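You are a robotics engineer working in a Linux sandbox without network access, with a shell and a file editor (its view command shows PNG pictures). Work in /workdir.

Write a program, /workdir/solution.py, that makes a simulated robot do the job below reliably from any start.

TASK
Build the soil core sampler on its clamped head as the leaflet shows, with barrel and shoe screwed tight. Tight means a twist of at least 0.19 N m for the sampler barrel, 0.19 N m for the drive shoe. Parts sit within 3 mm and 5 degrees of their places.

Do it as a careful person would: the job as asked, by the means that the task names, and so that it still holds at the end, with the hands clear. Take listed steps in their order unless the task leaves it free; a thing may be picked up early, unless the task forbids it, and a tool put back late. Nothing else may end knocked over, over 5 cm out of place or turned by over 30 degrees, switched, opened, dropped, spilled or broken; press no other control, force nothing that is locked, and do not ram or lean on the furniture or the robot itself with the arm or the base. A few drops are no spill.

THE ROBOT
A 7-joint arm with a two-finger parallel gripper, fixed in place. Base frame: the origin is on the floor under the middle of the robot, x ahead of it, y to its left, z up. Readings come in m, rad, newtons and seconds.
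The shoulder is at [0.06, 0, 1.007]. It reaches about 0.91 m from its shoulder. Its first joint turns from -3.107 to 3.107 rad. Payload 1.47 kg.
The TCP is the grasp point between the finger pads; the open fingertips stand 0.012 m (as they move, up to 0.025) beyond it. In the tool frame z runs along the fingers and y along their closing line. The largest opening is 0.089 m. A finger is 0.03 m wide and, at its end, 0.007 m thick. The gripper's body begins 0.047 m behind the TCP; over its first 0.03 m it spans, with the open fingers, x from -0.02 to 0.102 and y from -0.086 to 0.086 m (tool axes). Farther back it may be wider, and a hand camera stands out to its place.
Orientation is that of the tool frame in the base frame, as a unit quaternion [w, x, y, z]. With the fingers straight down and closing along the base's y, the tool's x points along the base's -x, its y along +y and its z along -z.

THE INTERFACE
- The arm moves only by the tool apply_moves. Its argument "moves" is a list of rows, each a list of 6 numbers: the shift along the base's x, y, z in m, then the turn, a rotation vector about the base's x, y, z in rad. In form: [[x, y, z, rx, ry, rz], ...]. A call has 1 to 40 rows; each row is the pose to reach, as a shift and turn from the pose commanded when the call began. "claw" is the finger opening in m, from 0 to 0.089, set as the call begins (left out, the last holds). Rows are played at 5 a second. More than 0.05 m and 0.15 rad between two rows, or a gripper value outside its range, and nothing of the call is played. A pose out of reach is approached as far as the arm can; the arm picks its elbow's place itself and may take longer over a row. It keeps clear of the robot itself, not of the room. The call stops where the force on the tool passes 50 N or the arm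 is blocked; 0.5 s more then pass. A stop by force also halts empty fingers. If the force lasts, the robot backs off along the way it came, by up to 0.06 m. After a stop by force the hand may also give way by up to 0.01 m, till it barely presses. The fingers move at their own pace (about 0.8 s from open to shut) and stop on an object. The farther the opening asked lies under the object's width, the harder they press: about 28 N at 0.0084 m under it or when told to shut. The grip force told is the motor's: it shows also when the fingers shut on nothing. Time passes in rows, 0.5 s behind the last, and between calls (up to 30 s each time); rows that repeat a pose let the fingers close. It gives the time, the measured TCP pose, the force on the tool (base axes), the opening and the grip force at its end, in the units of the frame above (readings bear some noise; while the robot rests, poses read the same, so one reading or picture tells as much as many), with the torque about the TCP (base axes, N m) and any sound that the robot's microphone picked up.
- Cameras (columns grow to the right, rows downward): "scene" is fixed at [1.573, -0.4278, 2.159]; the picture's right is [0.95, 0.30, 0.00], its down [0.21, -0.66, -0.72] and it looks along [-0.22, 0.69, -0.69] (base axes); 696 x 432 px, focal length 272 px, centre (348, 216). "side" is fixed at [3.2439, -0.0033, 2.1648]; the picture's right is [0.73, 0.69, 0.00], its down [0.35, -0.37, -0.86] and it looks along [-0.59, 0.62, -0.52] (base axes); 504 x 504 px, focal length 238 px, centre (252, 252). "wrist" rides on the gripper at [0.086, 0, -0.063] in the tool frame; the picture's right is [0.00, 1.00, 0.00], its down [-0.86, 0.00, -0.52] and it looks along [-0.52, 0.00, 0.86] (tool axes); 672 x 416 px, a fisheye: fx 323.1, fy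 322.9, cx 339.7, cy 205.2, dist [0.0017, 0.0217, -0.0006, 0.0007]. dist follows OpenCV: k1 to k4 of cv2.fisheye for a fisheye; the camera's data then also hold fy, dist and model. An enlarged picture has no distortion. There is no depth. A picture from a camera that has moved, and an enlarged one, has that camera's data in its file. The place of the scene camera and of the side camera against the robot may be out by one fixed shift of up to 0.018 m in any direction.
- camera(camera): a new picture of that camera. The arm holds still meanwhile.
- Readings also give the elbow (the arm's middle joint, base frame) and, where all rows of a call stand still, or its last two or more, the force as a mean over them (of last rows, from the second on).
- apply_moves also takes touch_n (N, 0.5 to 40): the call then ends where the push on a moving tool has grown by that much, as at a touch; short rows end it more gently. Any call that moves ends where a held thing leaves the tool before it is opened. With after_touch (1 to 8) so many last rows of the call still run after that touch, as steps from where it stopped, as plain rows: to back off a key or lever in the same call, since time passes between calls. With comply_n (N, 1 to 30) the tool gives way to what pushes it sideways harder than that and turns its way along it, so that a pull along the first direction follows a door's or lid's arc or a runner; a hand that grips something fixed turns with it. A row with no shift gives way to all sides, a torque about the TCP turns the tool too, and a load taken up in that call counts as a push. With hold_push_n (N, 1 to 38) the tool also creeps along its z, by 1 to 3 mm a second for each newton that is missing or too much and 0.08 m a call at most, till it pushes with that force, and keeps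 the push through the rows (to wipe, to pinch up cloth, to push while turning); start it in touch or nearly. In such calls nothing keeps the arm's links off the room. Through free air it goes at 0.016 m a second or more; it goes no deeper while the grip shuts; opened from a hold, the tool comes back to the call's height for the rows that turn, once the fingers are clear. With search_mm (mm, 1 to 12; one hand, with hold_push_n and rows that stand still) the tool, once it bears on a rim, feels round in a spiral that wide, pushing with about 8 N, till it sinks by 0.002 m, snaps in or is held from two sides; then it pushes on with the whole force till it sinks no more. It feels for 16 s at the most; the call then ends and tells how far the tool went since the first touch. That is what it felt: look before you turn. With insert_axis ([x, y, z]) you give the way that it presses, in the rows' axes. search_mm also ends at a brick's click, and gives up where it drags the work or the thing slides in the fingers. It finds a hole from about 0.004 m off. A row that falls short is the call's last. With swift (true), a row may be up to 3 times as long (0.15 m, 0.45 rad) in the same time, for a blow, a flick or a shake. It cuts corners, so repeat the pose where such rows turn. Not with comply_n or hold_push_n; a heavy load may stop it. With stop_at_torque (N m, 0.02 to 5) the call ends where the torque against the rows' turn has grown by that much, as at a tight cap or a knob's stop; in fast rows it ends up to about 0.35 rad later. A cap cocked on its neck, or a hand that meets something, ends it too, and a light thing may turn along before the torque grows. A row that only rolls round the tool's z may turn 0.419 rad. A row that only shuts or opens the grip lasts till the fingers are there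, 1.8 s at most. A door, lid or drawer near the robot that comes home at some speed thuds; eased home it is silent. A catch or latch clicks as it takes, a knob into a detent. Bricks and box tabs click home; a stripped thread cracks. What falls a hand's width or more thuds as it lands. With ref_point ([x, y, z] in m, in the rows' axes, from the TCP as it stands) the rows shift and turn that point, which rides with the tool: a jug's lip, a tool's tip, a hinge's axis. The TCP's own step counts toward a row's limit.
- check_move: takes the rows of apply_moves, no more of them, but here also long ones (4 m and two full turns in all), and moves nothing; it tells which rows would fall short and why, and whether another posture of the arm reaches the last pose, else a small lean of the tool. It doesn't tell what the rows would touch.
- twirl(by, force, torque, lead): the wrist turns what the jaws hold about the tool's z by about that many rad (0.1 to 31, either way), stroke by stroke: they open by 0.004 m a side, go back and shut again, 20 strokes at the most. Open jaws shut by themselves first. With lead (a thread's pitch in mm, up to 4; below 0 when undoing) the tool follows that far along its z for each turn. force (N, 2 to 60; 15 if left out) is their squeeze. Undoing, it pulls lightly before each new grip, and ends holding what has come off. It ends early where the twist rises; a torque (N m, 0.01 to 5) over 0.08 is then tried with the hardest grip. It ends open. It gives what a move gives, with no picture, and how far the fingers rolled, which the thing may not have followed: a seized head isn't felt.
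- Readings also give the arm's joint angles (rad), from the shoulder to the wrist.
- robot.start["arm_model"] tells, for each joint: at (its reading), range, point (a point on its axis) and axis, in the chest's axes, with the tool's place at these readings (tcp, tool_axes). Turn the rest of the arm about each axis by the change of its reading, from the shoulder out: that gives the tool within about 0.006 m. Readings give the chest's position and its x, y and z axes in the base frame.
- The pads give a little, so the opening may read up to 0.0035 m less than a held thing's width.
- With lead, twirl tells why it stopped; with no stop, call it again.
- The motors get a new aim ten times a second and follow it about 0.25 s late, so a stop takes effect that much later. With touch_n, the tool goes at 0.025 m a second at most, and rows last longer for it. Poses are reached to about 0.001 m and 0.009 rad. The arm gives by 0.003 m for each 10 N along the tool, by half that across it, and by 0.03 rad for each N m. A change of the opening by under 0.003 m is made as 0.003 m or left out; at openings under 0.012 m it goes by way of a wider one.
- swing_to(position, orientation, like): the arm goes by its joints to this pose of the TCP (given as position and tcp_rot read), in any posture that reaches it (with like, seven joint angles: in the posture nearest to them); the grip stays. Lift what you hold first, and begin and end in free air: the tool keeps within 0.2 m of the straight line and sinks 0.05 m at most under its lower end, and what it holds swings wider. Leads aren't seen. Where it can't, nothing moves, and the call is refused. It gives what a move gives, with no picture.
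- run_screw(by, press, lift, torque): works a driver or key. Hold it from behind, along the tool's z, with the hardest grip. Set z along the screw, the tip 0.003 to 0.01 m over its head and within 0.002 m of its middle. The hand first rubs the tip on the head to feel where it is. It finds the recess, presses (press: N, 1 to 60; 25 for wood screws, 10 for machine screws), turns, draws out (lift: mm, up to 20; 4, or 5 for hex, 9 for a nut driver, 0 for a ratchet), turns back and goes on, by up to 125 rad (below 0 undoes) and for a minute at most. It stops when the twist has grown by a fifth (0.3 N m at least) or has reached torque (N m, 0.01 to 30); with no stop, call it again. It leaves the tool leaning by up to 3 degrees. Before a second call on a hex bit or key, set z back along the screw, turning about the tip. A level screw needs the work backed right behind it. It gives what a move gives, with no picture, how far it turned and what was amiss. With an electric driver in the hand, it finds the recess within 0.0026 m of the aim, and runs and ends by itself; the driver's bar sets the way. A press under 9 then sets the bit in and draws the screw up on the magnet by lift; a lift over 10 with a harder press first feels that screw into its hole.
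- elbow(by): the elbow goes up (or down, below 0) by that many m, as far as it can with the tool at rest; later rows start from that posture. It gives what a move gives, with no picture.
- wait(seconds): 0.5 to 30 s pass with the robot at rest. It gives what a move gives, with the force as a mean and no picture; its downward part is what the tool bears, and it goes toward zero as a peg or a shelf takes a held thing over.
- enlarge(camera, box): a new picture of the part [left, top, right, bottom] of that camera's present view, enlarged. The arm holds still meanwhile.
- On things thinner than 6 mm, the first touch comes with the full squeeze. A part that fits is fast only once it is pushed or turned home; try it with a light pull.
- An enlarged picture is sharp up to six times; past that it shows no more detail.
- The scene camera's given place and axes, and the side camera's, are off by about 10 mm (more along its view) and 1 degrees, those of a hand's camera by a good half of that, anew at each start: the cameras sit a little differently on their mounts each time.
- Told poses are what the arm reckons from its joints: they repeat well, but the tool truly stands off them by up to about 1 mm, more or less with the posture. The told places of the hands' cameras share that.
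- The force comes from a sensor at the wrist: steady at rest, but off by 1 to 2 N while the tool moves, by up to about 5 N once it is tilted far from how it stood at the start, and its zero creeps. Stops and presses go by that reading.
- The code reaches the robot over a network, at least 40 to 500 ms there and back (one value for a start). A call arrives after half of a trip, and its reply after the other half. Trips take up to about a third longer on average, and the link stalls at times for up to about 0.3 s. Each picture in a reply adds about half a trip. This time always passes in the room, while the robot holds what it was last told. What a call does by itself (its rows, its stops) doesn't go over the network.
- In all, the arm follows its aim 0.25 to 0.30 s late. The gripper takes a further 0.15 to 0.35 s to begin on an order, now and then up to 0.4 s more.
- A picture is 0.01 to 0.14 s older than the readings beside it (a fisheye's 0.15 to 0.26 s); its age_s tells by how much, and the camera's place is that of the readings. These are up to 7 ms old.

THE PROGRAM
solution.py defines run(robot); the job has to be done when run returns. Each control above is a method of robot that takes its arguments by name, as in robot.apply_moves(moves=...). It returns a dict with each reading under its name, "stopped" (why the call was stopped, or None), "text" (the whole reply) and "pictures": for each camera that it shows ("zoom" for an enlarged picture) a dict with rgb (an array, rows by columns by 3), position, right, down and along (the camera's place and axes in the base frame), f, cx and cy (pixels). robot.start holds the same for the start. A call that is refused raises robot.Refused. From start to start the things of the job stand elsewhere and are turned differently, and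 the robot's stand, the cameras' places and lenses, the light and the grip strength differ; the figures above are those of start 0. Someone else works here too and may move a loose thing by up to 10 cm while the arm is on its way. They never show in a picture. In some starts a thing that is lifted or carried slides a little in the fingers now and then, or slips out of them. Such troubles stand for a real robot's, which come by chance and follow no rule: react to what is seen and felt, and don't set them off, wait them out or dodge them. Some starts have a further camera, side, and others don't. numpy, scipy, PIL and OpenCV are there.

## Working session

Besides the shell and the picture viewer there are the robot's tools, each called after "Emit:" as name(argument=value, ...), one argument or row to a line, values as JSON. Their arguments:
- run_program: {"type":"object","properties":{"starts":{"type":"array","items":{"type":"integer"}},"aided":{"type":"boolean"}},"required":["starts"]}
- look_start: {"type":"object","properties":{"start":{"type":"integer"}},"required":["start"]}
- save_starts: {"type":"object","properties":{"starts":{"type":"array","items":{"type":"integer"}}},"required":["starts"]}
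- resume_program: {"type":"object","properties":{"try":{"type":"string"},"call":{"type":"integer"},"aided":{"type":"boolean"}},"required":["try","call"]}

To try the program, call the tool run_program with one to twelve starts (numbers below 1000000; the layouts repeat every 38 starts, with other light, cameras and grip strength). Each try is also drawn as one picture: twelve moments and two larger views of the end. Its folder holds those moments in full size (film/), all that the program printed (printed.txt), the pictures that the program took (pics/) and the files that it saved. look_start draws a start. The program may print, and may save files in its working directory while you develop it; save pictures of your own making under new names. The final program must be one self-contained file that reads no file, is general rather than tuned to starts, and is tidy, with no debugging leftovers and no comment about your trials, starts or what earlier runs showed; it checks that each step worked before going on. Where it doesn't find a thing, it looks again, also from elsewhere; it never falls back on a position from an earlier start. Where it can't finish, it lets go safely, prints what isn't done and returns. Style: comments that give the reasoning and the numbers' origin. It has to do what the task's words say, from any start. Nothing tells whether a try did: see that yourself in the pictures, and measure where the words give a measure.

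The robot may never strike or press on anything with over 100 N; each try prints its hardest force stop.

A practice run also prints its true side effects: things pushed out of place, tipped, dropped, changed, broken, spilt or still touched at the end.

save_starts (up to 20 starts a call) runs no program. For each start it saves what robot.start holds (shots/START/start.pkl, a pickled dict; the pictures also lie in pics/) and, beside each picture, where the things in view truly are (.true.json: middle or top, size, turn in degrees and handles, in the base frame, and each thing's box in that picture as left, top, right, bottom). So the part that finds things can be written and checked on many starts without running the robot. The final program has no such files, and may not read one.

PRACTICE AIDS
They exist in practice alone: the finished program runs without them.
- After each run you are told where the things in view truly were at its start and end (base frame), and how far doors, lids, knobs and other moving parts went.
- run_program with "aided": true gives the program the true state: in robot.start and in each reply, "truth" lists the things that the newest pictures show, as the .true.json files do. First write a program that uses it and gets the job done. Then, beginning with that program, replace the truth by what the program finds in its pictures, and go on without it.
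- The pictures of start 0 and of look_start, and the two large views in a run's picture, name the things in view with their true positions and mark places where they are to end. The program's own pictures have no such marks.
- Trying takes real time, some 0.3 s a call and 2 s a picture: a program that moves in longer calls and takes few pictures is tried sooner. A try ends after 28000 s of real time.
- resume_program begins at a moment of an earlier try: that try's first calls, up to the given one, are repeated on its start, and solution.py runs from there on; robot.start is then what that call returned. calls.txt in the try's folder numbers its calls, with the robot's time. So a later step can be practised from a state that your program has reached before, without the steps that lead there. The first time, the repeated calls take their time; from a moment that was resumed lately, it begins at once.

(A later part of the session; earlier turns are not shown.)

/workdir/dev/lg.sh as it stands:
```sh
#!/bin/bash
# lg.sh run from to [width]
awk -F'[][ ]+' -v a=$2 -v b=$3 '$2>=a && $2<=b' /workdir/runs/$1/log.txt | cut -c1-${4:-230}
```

View /tmp/m.png

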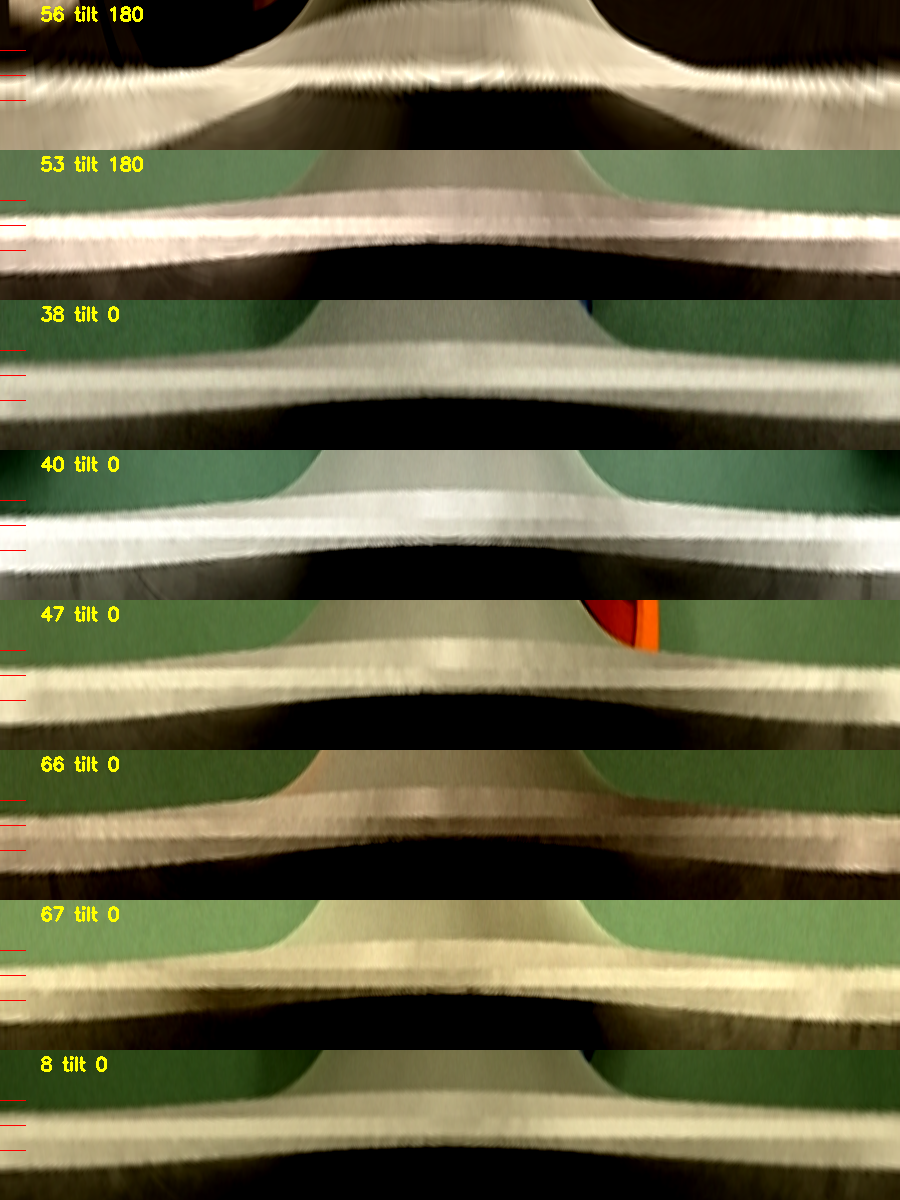

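```bash
cd /workdir && for r in runs/017_start*; do echo "== $r"; grep -v "in place" $r/printed.txt; done; echo; for r in runs/017_start{38,52,8,66,67,42}; do echo "== $r"; grep -B1 "isn't where it was" $r/log.txt | grep fit | cut -c1-220; done
```

```text
== runs/017_start38
[119] sampler barrel: it isn't where it was
t=573.1 calls=262 pics=84 cpu=53
== runs/017_start39
[84] core liner: the fingers can't get at it
[98] core liner: the fingers can't get at it
[113] core liner: the fingers can't get at it
[128] core liner: the fingers can't get at it
[144] core liner: the fingers can't get at it
[159] core liner: the fingers can't get at it
[173] core liner: the fingers can't get at it
[176] Not done: core liner, sampler barrel, core catcher, drive shoe
t=270.4 calls=176 pics=71 cpu=101
== runs/017_start40
t=597.0 calls=263 pics=82 cpu=36
== runs/017_start42
[51] ejector piston: it isn't where it was
[142] sampler barrel: it isn't where it was
[160] sampler barrel: it isn't where it was
[183] sampler barrel: it has left the fingers
[205] sampler barrel: it isn't where it was
[267] sampler barrel: it can't be made out in the fingers
t=859.4 calls=424 pics=133 cpu=176
== runs/017_start43
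[65] ejector piston: it can't be made out in the fingers
[96] ejector piston: it isn't where it was
[129] ejector piston: it can't be made out in the fingers
[148] ejector piston: the fingers can't get at it
[166] ejector piston: the fingers can't get at it
[184] ejector piston: the fingers can't get at it
[201] ejector piston: the fingers can't get at it
[204] Not done: ejector piston, core liner, sampler barrel, core catcher, drive shoe
t=272.0 calls=204 pics=91 cpu=75
== runs/017_start47
t=503.8 calls=235 pics=79 cpu=29
== runs/017_start52
[120] sampler barrel: it isn't where it was
t=635.4 calls=298 pics=88 cpu=52
== runs/017_start53
[110] core liner: it has left the fingers
[320] core catcher: it has left the fingers
t=783.3 calls=416 pics=156 cpu=145
== runs/017_start56
t=605.0 calls=295 pics=89 cpu=50
== runs/017_start66
[222] drive shoe: it isn't where it was
t=558.3 calls=282 pics=81 cpu=20
== runs/017_start67
[207] drive shoe: it isn't where it was
t=505.9 calls=263 pics=83 cpu=21
== runs/017_start8
[125] sampler barrel: it isn't where it was
t=505.1 calls=266 pics=81 cpu=27

== runs/017_start38
[119  177.7] fit pic43 fit_on_table<look_on_table<pick sampler barrel sup 0.04 [0.7504 0.3283 0.7638] [0.915 0.404 0.008] moved [-0.2 -0.2  0. ] n 329 true-err [ 64.4 -42.7  -0.2] tilt 90
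== runs/017_start52
[120  176.0] fit pic42 fit_on_table<look_on_table<pick sampler barrel sup 0.05 [0.61   0.0624 0.7638] [-0.567 -0.824  0.006] moved [-0.5 -0.1 -0. ] n 429 true-err [18.  45.4 -0.2] tilt 90
== runs/017_start8
[125  144.1] fit pic42 fit_on_table<look_on_table<pick sampler barrel sup 0.22 [0.4833 0.415  0.764 ] [ 0.828  0.561 -0.011] moved [-0.5 -0.1  0.1] n 454 true-err [39.3 23.  -0. ] tilt 90
== runs/017_start66
[222  387.8] fit pic66 fit_on_table<look_on_table<pick drive shoe sup 0.00 [0.6125 0.4411 0.759 ] [-0.004  0.002  1.   ] moved [ 0.1 -0.  -0. ] n 298 true-err [-57.5  28.1  -0. ] tilt 0
== runs/017_start67
[207  339.1] fit pic68 fit_on_table<look_on_table<pick drive shoe sup 0.14 [0.7263 0.1931 0.759 ] [-0.006  0.001  1.   ] moved [ 0.5  0.6 -0. ] n 304 true-err [-17.7 -49.9  -0. ] tilt 0
== runs/017_start42
[ 51   67.9] fit pic22 fit_on_table<look_on_table<pick ejector piston sup 0.00 [0.6807 0.372  0.7527] [0.    0.002 1.   ] moved [-0.   0.2 -0. ] n 130 true-err [-69.3 -13.    0.7] tilt 0
[142  204.7] fit pic51 fit_on_table<look_on_table<pick sampler barrel sup 0.50 [0.8035 0.1837 0.7633] [ 0.426  0.905 -0.005] moved [-0.5 -0.3 -0.4] n 415 true-err [-0.5 -1.3  0.3] tilt 90
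[160  247.6] fit pic56 fit_on_table<look_on_table<pick sampler barrel sup 0.52 [0.8033 0.1847 0.7632] [ 0.427  0.904 -0.001] moved [ 0.1 -0.2 -0.4] n 415 true-err [-0.7 -0.3  0.2] tilt 90
[205  350.6] fit pic71 fit_on_table<look_on_table<pick sampler barrel sup 0.49 [0.8103 0.1828 0.7637] [ 0.396  0.918 -0.008] moved [-0.1 -0.5 -0.1] n 415 true-err [ 0.3 -0.2 -0.3] tilt 90
```

```bash
cd /workdir && dev/lg.sh 017_start42 115 300 210 | grep -v "swing<travel<survey" | grep -v "settle<" | head -120
```

```text
[115  150.2] fit pic43 look_in_hand<put_on<bring core liner sup 0.79 [0.6266 0.2638 0.8813] [ 0.002 -0.003  1.   ] moved [-0.1 -0.  -0.1] n 198 true-err [-0.4 -0.2  0.3] tilt 0
[115  150.2] fit pic43 look_in_hand<put_on<bring core liner sup 0.78 [0.6265 0.2638 0.8812] [ 0.001 -0.003  1.   ] moved [ 0.7  0.2 -0.2] n 198 true-err [-0.5 -0.2  0.2] tilt 0
[115  150.2] look_in_hand slant 0.3 mid [ 0.2 -0.1 35.2] cpu 0.4
[116  150.2] fit pic44 look_at_stack<put_on<bring ejector piston sup 0.94 [0.6265 0.2649 0.794 ] [0. 0. 1.] moved [0.2 0.1 0. ] n 101 true-err [ 0.5 -0.1  0. ] tilt 0
[117  152.5] apply line_up<put_on<bring {'n': 4, 'd': [-0.2, 1.2, -31.1, -2.8, -1.6, 0.0]} p [0.6259, 0.2646, 0.8858] F [0.0, 0.0, 0.2] T [-0.02, 0.0, -0.01] w 0.0295
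[120  154.2] fit pic45 look_in_hand<line_up<put_on core liner sup 0.78 [0.6268 0.2649 0.8497] [ 0.    -0.003  1.   ] moved [ 0. -0. -0.] n 198 true-err [-0.2 -1.1 -0.3] tilt 0
[120  154.2] fit pic45 look_in_hand<line_up<put_on core liner sup 0.79 [0.6265 0.2648 0.8495] [-0.    -0.003  1.   ] moved [1.7 0.4 0.8] n 199 true-err [-0.5 -1.2 -0.5] tilt 0
[120  154.2] look_in_hand slant 0.4 mid [-0.1 -0.1 35.4] cpu 0.4
[121  156.6] apply put_on<bring<advance {'n': 15, 'd': [-0.0, -0.0, -28.5, 0.0, 0.0, 0.0], 'touch_n': 4.0} p [0.6264, 0.2658, 0.8777] F [0.1, -0.1, -0.3] T [0.01, 0.01, -0.01] w 0.0295 stopped in row 6: the for
[122  158.9] apply push_on<put_on<bring {'n': 8, 'd': [0.0, 0.0, 0.0, 0.0, 0.0, 0.0], 'hold_push_n': 10.0, 'insert_axis': [0.0, 0.0, -1.0]} p [0.6269, 0.2659, 0.8677] F [-4.6, -2.4, 10.6] T [-0.09, 0.22, 0.0] w
[123  161.1] apply push_on<put_on<bring {'n': 8, 'd': [0.0, 0.0, 0.0, 0.0, 0.0, 0.0], 'hold_push_n': 10.0, 'insert_axis': [0.0, 0.0, -1.0]} p [0.6265, 0.2657, 0.8675] F [-2.6, -1.5, 8.4] T [-0.02, 0.07, 0.0] w 
[124  161.1] fit pic46 look_in_hand<push_on<put_on core liner sup 0.79 [0.627  0.2647 0.8326] [ 0.011 -0.     1.   ] moved [0.2 0.  0.3] n 188 true-err [-0.  -1.3  0.6] tilt 1
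[124  161.1] fit pic46 look_in_hand<push_on<put_on core liner sup 0.79 [0.627  0.2647 0.8326] [ 0.011 -0.     1.   ] moved [0.2 0.  0.3] n 188 true-err [-0.  -1.3  0.6] tilt 1
[124  161.1] look_in_hand slant -0.5 mid [ 0.1 -0.  35.1] cpu 0.4
[125  162.5] apply let_go<put_on<bring {'n': 1, 'd': [0.0, 0.0, 1.9, 0.0, 0.0, 0.0]} p [0.6266, 0.2658, 0.8674] F [-2.7, -2.1, 7.4] T [-0.07, 0.12, -0.01] w 0.0295
[126  164.4] apply claw<let_go<put_on {'n': 2, 'd': [0.0, 0.0, 0.0, 0.0, 0.0, 0.0], 'claw': 0.044} p [0.6263, 0.2656, 0.8668] F [0.0, 0.0, 0.2] T [0.0, 0.0, -0.02] w 0.044
[127  166.0] apply back_out<let_go<put_on {'n': 5, 'd': [0.5, 0.1, 60.0, 0.0, 0.0, 0.0]} p [0.6265, 0.2655, 0.9238] F [-0.1, 0.1, 0.1] T [-0.03, -0.03, -0.02] w 0.044
[128  166.0] fit pic47 look_on_head<drive_home<advance core liner sup 0.93 [0.626  0.2645 0.822 ] [0.003 0.002 1.   ] moved [0.3 0.1 1. ] n 250 true-err [-0.  -0.5 -0. ] tilt 0
[128  166.0] PRINT core liner: in place
[138  180.9] survey {'catcher': [0.534, 0.245, 0.748], 'barrel': [0.805, 0.185, 0.764], 'shoe': [0.744, 0.082, 0.759]} cpu 4.6
[138  180.9] direct sampler barrel cost 5.1 slant -90.0 mid [ 5.   0.  11.6] q [ 0.29  1.21 -0.02  0.76 -0.18  0.98 -0.76] cpu 4.0
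[138  180.9] direct sampler barrel cost 1.9 slant -70.0 mid [-1.9  0.  12.3] q [0.58 0.65 0.01 1.68 0.2  1.12 0.47] cpu 0.6
[138  180.9] direct sampler barrel cost 1.8 slant -70.0 mid [-1.9  0.  12.3] q [0.65 0.7  0.   1.59 0.05 1.21 0.11] cpu 0.2
[138  180.9] direct sampler barrel cost 1.8 slant -70.0 mid [-1.9  0.  12.3] q [ 0.73  0.68 -0.01  1.61 -0.11  1.18 -0.26] cpu 0.2
[138  180.9] direct sampler barrel cost 1.8 slant -70.0 mid [-1.9  0.  12.3] q [ 0.79  0.61 -0.02  1.74 -0.27  1.05 -0.63] cpu 0.3
[138  180.9] direct sampler barrel cost 1.9 slant -70.0 mid [-1.9  0.  12.3] q [ 0.82  0.52 -0.03  1.93 -0.44  0.84 -0.98] cpu 0.2
[138  180.9] direct sampler barrel cost 1.9 slant -70.0 mid [-1.9  0.  12.3] q [ 0.81  0.43 -0.04  2.12 -0.6   0.59 -1.34] cpu 0.2
[138  180.9] direct sampler barrel cost 2.0 slant -70.0 mid [-1.9  0.  12.3] q [ 0.75  0.37 -0.06  2.26 -0.7   0.31 -1.8 ] cpu 0.2
[138  180.9] direct sampler barrel cost 2.4 slant 40.0 mid [ 1.3  0.  13.2] q [ 0.83  0.61 -0.03  2.57  0.26 -0.9   0.04] cpu 1.9
[138  180.9] direct sampler barrel cost 2.1 slant -70.0 mid [-1.9  0.  12.3] q [0.61 0.36 0.09 2.32 0.59 0.16 2.22] cpu 0.2
[138  180.9] direct sampler barrel cost 2.0 slant -70.0 mid [-1.9  0.  12.3] q [0.57 0.39 0.05 2.2  0.68 0.43 1.58] cpu 0.2
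[138  180.9] direct sampler barrel cost 1.9 slant -70.0 mid [-1.9  0.  12.3] q [0.53 0.46 0.03 2.04 0.53 0.7  1.18] cpu 0.2
[138  180.9] direct sampler barrel cost 2.3 slant -80.0 mid [-2.  0. 12.] q [0.6  0.49 0.01 1.95 0.22 0.78 0.98] cpu 0.7
[138  180.9] two_step sampler barrel cost 2.5 slant -100.0 mid [-2.   0.  15.3] to [0.4663 0.3244 0.7649] [0.866 0.5   0.   ] cpu 14.2
[139  202.0] apply claw<pick<bring {'n': 2, 'd': [0.0, 0.0, 0.0, 0.0, 0.0, 0.0], 'claw': 0.061799999999999994} p [0.661, 0.2809, 1.0519] F [-0.1, -0.1, -0.3] T [0.02, -0.03, -0.01] w 0.062
[140  203.3] swing swing<travel<travel_to {} p [0.7223, 0.232, 0.944] F [-0.1, -0.4, 0.0] T [0.03, -0.03, -0.01] w 0.062 q [0.291, 0.525, 0.058, 1.548, -0.059, 0.639, -0.415]
[141  204.7] swing swing<travel<travel_to {} p [0.7828, 0.1824, 0.836] F [0.0, 0.0, 0.1] T [-0.03, -0.01, -0.02] w 0.062 q [0.229, 0.894, 0.037, 1.194, -0.08, 0.742, -0.86]
[142  204.7] fit pic51 fit_on_table<look_on_table<pick sampler barrel sup 0.50 [0.8035 0.1837 0.7633] [ 0.426  0.905 -0.005] moved [-0.5 -0.3 -0.4] n 415 true-err [-0.5 -1.3  0.3] tilt 90
[142  204.7] PRINT sampler barrel: it isn't where it was
[143  206.8] apply back_out<make_safe<run {'n': 5, 'd': [-18.3, -3.0, 57.1, 0.0, 0.0, 0.0]} p [0.7643, 0.1799, 0.8923] F [-0.1, 0.0, 0.1] T [-0.02, -0.01, -0.02] w 0.062
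[154  223.3] survey {'barrel': [0.805, 0.185, 0.764], 'shoe': [0.744, 0.082, 0.759], 'catcher': [0.534, 0.245, 0.748]} cpu 4.7
[155  226.1] swing swing<travel<travel_to {} p [0.6257, 0.2641, 0.9618] F [0.3, 0.1, 0.2] T [-0.03, 0.04, -0.02] w 0.062 q [0.412, 0.546, 0.035, 1.309, -0.019, 1.283, -0.08]
[156  226.1] fit pic55 look_on_head<review<advance core liner sup 0.87 [0.6263 0.2649 0.8225] [-0.004 -0.001  1.   ] moved [-0.1 -0.1  0.1] n 250 true-err [ 0.3 -0.1  0.5] tilt 0
[156  226.1] direct sampler barrel cost 5.1 slant -90.0 mid [ 5.   0.  11.6] q [ 0.29  1.21 -0.02  0.76 -0.18  0.98 -0.76] cpu 3.6
[156  226.1] direct sampler barrel cost 1.9 slant -70.0 mid [-1.9  0.  12.3] q [0.58 0.65 0.01 1.68 0.2  1.12 0.47] cpu 0.6
[156  226.1] direct sampler barrel cost 1.8 slant -70.0 mid [-1.9  0.  12.3] q [0.65 0.7  0.   1.59 0.05 1.21 0.11] cpu 0.2
[156  226.1] direct sampler barrel cost 1.8 slant -70.0 mid [-1.9  0.  12.3] q [ 0.73  0.68 -0.01  1.61 -0.11  1.18 -0.26] cpu 0.2
[156  226.1] direct sampler barrel cost 1.8 slant -70.0 mid [-1.9  0.  12.3] q [ 0.79  0.61 -0.02  1.74 -0.27  1.05 -0.63] cpu 0.2
[156  226.1] direct sampler barrel cost 1.9 slant -70.0 mid [-1.9  0.  12.3] q [ 0.82  0.52 -0.03  1.93 -0.44  0.84 -0.98] cpu 0.3
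[156  226.1] direct sampler barrel cost 1.9 slant -70.0 mid [-1.9  0.  12.3] q [ 0.81  0.43 -0.04  2.12 -0.6   0.59 -1.34] cpu 0.2
[156  226.1] direct sampler barrel cost 2.0 slant -70.0 mid [-1.9  0.  12.3] q [ 0.75  0.37 -0.06  2.26 -0.7   0.31 -1.8 ] cpu 0.2
[156  226.1] direct sampler barrel cost 2.4 slant 40.0 mid [ 1.3  0.  13.2] q [ 0.83  0.61 -0.03  2.57  0.26 -0.9   0.04] cpu 2.0
[156  226.1] direct sampler barrel cost 2.1 slant -70.0 mid [-1.9  0.  12.3] q [0.61 0.36 0.09 2.32 0.59 0.16 2.22] cpu 0.2
[156  226.1] direct sampler barrel cost 2.0 slant -70.0 mid [-1.9  0.  12.3] q [0.57 0.39 0.05 2.2  0.68 0.43 1.58] cpu 0.2
[156  226.1] direct sampler barrel cost 1.9 slant -70.0 mid [-1.9  0.  12.3] q [0.53 0.46 0.03 2.04 0.53 0.7  1.18] cpu 0.2
[156  226.1] direct sampler barrel cost 2.3 slant -80.0 mid [-2.  0. 12.] q [0.6  0.49 0.01 1.95 0.22 0.78 0.98] cpu 0.7
[156  226.1] two_step sampler barrel cost 2.5 slant -100.0 mid [-2.   0.  15.3] to [0.4663 0.3244 0.7649] [0.866 0.5   0.   ] cpu 13.9
[157  245.0] apply claw<pick<bring {'n': 2, 'd': [0.0, 0.0, 0.0, 0.0, 0.0, 0.0], 'claw': 0.061799999999999994} p [0.6258, 0.264, 0.9619] F [0.1, 0.0, 0.2] T [-0.02, 0.02, -0.02] w 0.062
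[158  246.3] swing swing<travel<travel_to {} p [0.7046, 0.2237, 0.8988] F [0.4, 0.2, -0.1] T [-0.06, 0.06, -0.02] w 0.062 q [0.319, 0.679, 0.028, 1.319, -0.038, 0.988, -0.482]
[159  247.6] swing swing<travel<travel_to {} p [0.7823, 0.1825, 0.8356] F [-0.2, 0.1, -0.1] T [-0.03, -0.03, -0.01] w 0.062 q [0.246, 0.892, 0.012, 1.199, -0.056, 0.737, -0.866]
[160  247.6] fit pic56 fit_on_table<look_on_table<pick sampler barrel sup 0.52 [0.8033 0.1847 0.7632] [ 0.427  0.904 -0.001] moved [ 0.1 -0.2 -0.4] n 415 true-err [-0.7 -0.3  0.2] tilt 90
[160  247.6] PRINT sampler barrel: it isn't where it was
[161  249.5] apply back_out<make_safe<run {'n': 5, 'd': [-18.4, -2.9, 57.0, 0.0, 0.0, 0.0]} p [0.7632, 0.1798, 0.8919] F [0.1, 0.0, -0.5] T [-0.01, 0.0, -0.01] w 0.062
[172  266.0] survey {'barrel': [0.805, 0.185, 0.764], 'shoe': [0.744, 0.082, 0.759], 'catcher': [0.534, 0.245, 0.748]} cpu 4.6
[173  268.9] swing swing<travel<travel_to {} p [0.6258, 0.2642, 0.9621] F [0.0, -0.1, 0.0] T [0.0, 0.0, -0.02] w 0.062 q [0.412, 0.546, 0.037, 1.307, -0.021, 1.283, -0.073]
[174  268.9] fit pic60 look_on_head<review<advance core liner sup 0.85 [0.6262 0.2649 0.8225] [-0.005 -0.002  1.   ] moved [-0.1 -0.2  0.1] n 250 true-err [ 0.2 -0.1  0.5] tilt 0
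[174  268.9] direct sampler barrel cost 5.1 slant -90.0 mid [ 5.   0.  11.6] q [ 0.29  1.21 -0.02  0.76 -0.18  0.98 -0.76] cpu 3.9
[174  268.9] direct sampler barrel cost 1.8 slant -70.0 mid [-1.9  0.  12.3] q [0.61 0.68 0.01 1.62 0.21 1.14 0.5 ] cpu 0.5
[174  268.9] direct sampler barrel cost 1.8 slant -70.0 mid [-1.9  0.  12.3] q [0.68 0.74 0.   1.52 0.05 1.23 0.13] cpu 0.2
[174  268.9] direct sampler barrel cost 1.8 slant -70.0 mid [-1.9  0.  12.3] q [ 0.75  0.73 -0.01  1.54 -0.1   1.22 -0.25] cpu 0.2
[174  268.9] direct sampler barrel cost 1.8 slant -70.0 mid [-1.9  0.  12.3] q [ 0.82  0.66 -0.02  1.67 -0.26  1.08 -0.62] cpu 0.2
[174  268.9] direct sampler barrel cost 1.9 slant -70.0 mid [-1.9  0.  12.3] q [ 0.85  0.56 -0.03  1.86 -0.42  0.87 -0.97] cpu 0.3
[174  268.9] direct sampler barrel cost 1.9 slant -70.0 mid [-1.9  0.  12.3] q [ 0.84  0.46 -0.04  2.06 -0.58  0.62 -1.34] cpu 0.2
[174  268.9] direct sampler barrel cost 2.0 slant -70.0 mid [-1.9  0.  12.3] q [ 0.79  0.4  -0.06  2.21 -0.67  0.34 -1.8 ] cpu 0.2
[174  268.9] direct sampler barrel cost 2.4 slant 30.0 mid [ 1.   0.  13.4] q [ 0.84  0.78  0.02  2.49  0.32 -1.18  0.03] cpu 1.9
[174  268.9] direct sampler barrel cost 2.1 slant -70.0 mid [-1.9  0.  12.3] q [0.64 0.38 0.09 2.29 0.51 0.16 2.31] cpu 0.9
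[174  268.9] direct sampler barrel cost 2.0 slant -70.0 mid [-1.9  0.  12.3] q [0.6  0.41 0.05 2.16 0.66 0.43 1.63] cpu 0.2
[174  268.9] direct sampler barrel cost 1.9 slant -70.0 mid [-1.9  0.  12.3] q [0.56 0.49 0.03 2.   0.53 0.7  1.22] cpu 0.2
[174  268.9] direct sampler barrel cost 2.3 slant -80.0 mid [-2.  0. 12.] q [0.63 0.53 0.02 1.9  0.21 0.8  1.01] cpu 0.8
[174  268.9] two_step sampler barrel cost 2.5 slant -100.0 mid [-2.   0.  15.3] to [0.4663 0.3444 0.7649] [0.866 0.5   0.   ] cpu 13.7
[175  287.9] apply claw<pick<bring {'n': 2, 'd': [0.0, 0.0, 0.0, 0.0, 0.0, 0.0], 'claw': 0.061799999999999994} p [0.6258, 0.2642, 0.9621] F [0.1, -0.1, 0.0] T [0.01, 0.01, -0.03] w 0.062
[176  289.2] swing swing<travel<travel_to {} p [0.7044, 0.2243, 0.9] F [0.0, 0.0, 0.1] T [-0.02, -0.01, -0.03] w 0.062 q [0.321, 0.674, 0.026, 1.325, -0.038, 0.981, -0.478]
[177  290.6] swing swing<travel<travel_to {} p [0.782, 0.1827, 0.8357] F [-0.1, -0.2, 0.1] T [0.02, -0.01, -0.02] w 0.062 q [0.246, 0.892, 0.01, 1.201, -0.047, 0.738, -0.874]
[178  290.6] fit pic61 fit_on_table<look_on_table<pick sampler barrel sup 0.63 [0.8039 0.1846 0.7632] [0.426 0.905 0.   ] moved [-0.1 -0.2 -0.5] n 415 true-err [-0.1 -0.4  0.2] tilt 90
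[179  291.9] apply move_in<pick<bring {'n': 1, 'd': [3.1, 1.5, -11.6, -3.6, 1.7, -1.9]} p [0.785, 0.1845, 0.8235] F [-0.2, 0.3, -0.4] T [-0.06, -0.04, -0.04] w 0.062
[180  294.6] apply move_in<pick<bring {'n': 10, 'd': [14.7, 2.0, -45.1, 3.6, -1.9, -2.8], 'touch_n': 4.0} p [0.8003, 0.1865, 0.7793] F [0.0, 0.0, 0.1] T [-0.01, 0.0, -0.01] w 0.062
[181  294.6] fit pic62 fit_on_table<look_on_table<pick sampler barrel sup 0.84 [0.8038 0.1845 0.7633] [0.425 0.905 0.004] moved [-0.1 -0.1  0.1] n 440 true-err [-0.2 -0.5  0.3] tilt 90
[182  296.6] apply claw<pick<bring {'n': 2, 'd': [0.0, 0.0, 0.0, 0.0, 0.0, 0.0], 'claw': 0.03779999999999999} p [0.8, 0.1864, 0.7792] F [-0.6, -0.1, 0.7] T [-0.06, 0.04, -0.02] w 0.0467
[183  299.2] apply pick<bring<advance {'n': 3, 'd': [0.0, 0.0, 18.0, 0.0, 0.0, 0.0]} p [0.8009, 0.1862, 0.7995] F [-1.4, -0.6, 5.0] T [-0.09, 0.06, -0.03] w 0.04
[183  299.2] PRINT sampler barrel: it has left the fingers
[184  300.3] apply back_out<make_safe<run {'n': 5, 'd': [-18.6, -3.1, 57.0, 0.0, 0.0, 0.0]} p [0.7912, 0.185, 0.8203] F [-0.2, 0.0, -0.2] T [-0.02, -0.03, -0.02] w 0.0375 stopped in row 3: the held thing left t
[193  313.2] fit pic65 fit_on_table<fit_either_way<spot sampler barrel sup 0.53 [0.8113 0.1826 0.7637] [ 0.396  0.918 -0.   ] moved [-0.1  0.1 -0.2] n 367 true-err [ 1.3 -0.4 -0.3] tilt 90
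[193  313.2] fit pic65 fit_on_table<fit_either_way<spot sampler barrel sup 0.30 [0.811  0.1831 0.7639] [-0.424 -0.906  0.015] moved [-0.3 -0.2  0. ] n 462 true-err [ 1.   0.1 -0.1] tilt 90
[194  313.2] fit pic66 fit_on_table<fit_either_way<spot sampler barrel sup 0.57 [0.8112 0.1826 0.7637] [0.395 0.919 0.003] moved [ 0.1  0.2 -0.2] n 367 true-err [ 1.2 -0.4 -0.3] tilt 90
[194  313.2] fit pic66 fit_on_table<fit_either_way<spot sampler barrel sup 0.30 [0.811  0.1831 0.7639] [-0.421 -0.907  0.019] moved [-0.2 -0.9  0. ] n 458 true-err [ 1.   0.1 -0.1] tilt 90
[195  313.2] fit pic67 fit_on_table<fit_either_way<spot sampler barrel sup 0.33 [ 0.9437 -0.0518  0.7639] [ 0.719  0.694 -0.009] moved [-0.1 -0.1 -0. ] n 295 true-err [ 133.7 -234.8   -0.1] tilt 90
[195  313.2] fit pic67 fit_on_table<fit_either_way<spot sampler barrel sup 0.19 [ 0.9434 -0.0557  0.7639] [-0.56  -0.829 -0.004] moved [-0.4  0.  -0. ] n 354 true-err [ 133.4 -238.7   -0.1] tilt 90
[199  322.3] fit pic69 fit_on_table<fit_either_way<spot sampler barrel sup 0.62 [0.8111 0.1825 0.7639] [ 0.406  0.913 -0.022] moved [-0.1  0.  -0. ] n 397 true-err [ 1.1 -0.5 -0.1] tilt 90
[199  322.3] fit pic69 fit_on_table<fit_either_way<spot sampler barrel sup 0.28 [0.8093 0.1816 0.7639] [-0.471 -0.882  0.   ] moved [-0.3 -0.1  0. ] n 396 true-err [-0.7 -1.4 -0.1] tilt 90
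[199  322.3] survey {'catcher': [0.534, 0.245, 0.748], 'shoe': [0.744, 0.082, 0.759], 'barrel': [0.811, 0.182, 0.764]} cpu 13.5
[200  329.2] swing swing<travel<travel_to {} p [0.6264, 0.2648, 0.9626] F [0.0, 0.0, -0.1] T [-0.02, 0.01, -0.01] w 0.0372 q [0.401, 0.552, 0.049, 1.299, -0.023, 1.29, -0.077]
[201  329.2] fit pic70 look_on_head<review<advance core liner sup 0.90 [0.6258 0.2651 0.8221] [-0.     0.001  1.   ] moved [0.1 0.  1.1] n 251 true-err [-0.2  0.1  0.1] tilt 0
[201  329.2] direct sampler barrel none cpu 3.4
[201  329.2] direct sampler barrel cost 1.8 slant -70.0 mid [-1.9  0.  12.3] q [0.61 0.68 0.01 1.62 0.21 1.14 0.5 ] cpu 0.5
[201  329.2] direct sampler barrel cost 1.8 slant -70.0 mid [-1.9  0.  12.3] q [0.68 0.74 0.   1.52 0.05 1.23 0.13] cpu 0.2
[201  329.2] direct sampler barrel cost 1.8 slant -70.0 mid [-1.9  0.  12.3] q [ 0.75  0.73 -0.01  1.54 -0.1   1.22 -0.25] cpu 0.2
[201  329.2] direct sampler barrel cost 1.8 slant -70.0 mid [-1.9  0.  12.3] q [ 0.82  0.66 -0.02  1.67 -0.26  1.08 -0.62] cpu 0.2
[201  329.2] direct sampler barrel cost 1.9 slant -70.0 mid [-1.9  0.  12.3] q [ 0.85  0.56 -0.03  1.86 -0.42  0.87 -0.97] cpu 0.3
[201  329.2] direct sampler barrel cost 1.9 slant -70.0 mid [-1.9  0.  12.3] q [ 0.84  0.46 -0.04  2.06 -0.58  0.62 -1.34] cpu 0.2
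[201  329.2] direct sampler barrel cost 2.0 slant -70.0 mid [-1.9  0.  12.3] q [ 0.79  0.4  -0.06  2.21 -0.67  0.34 -1.8 ] cpu 0.2
[201  329.2] direct sampler barrel cost 2.4 slant 30.0 mid [ 1.   0.  13.4] q [ 0.84  0.78  0.02  2.49  0.32 -1.18  0.03] cpu 1.9
[201  329.2] direct sampler barrel cost 2.1 slant -70.0 mid [-1.9  0.  12.3] q [0.64 0.38 0.09 2.29 0.51 0.16 2.31] cpu 0.9
[201  329.2] direct sampler barrel cost 2.0 slant -70.0 mid [-1.9  0.  12.3] q [0.6  0.41 0.05 2.16 0.66 0.43 1.63] cpu 0.2
[201  329.2] direct sampler barrel cost 1.9 slant -70.0 mid [-1.9  0.  12.3] q [0.56 0.49 0.03 2.   0.53 0.7  1.22] cpu 0.2
[201  329.2] direct sampler barrel cost 2.3 slant -80.0 mid [-2.  0. 12.] q [0.63 0.53 0.02 1.9  0.21 0.8  1.01] cpu 0.7
[201  329.2] two_step sampler barrel cost 2.6 slant -100.0 mid [-2.   0.  15.3] to [0.4663 0.3444 0.7649] [0.866 0.5   0.   ] cpu 13.5
[202  347.9] apply claw<pick<bring {'n': 2, 'd': [0.0, 0.0, 0.0, 0.0, 0.0, 0.0], 'claw': 0.061799999999999994} p [0.6264, 0.2647, 0.9625] F [0.1, 0.0, 0.0] T [-0.02, 0.02, -0.01] w 0.0612
[203  349.2] swing swing<travel<travel_to {} p [0.7077, 0.2229, 0.899] F [-0.2, -0.1, 0.1] T [0.0, -0.04, -0.01] w 0.0612 q [0.316, 0.698, 0.03, 1.285, -0.037, 1.011, -0.496]
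[204  350.6] swing swing<travel<travel_to {} p [0.7896, 0.1814, 0.8365] F [0.1, -0.1, 0.2] T [0.0, 0.02, -0.03] w 0.0612 q [0.248, 0.935, 0.009, 1.112, -0.065, 0.796, -0.888]
[205  350.6] fit pic71 fit_on_table<look_on_table<pick sampler barrel sup 0.49 [0.8103 0.1828 0.7637] [ 0.396  0.918 -0.008] moved [-0.1 -0.5 -0.1] n 415 true-err [ 0.3 -0.2 -0.3] tilt 90
```

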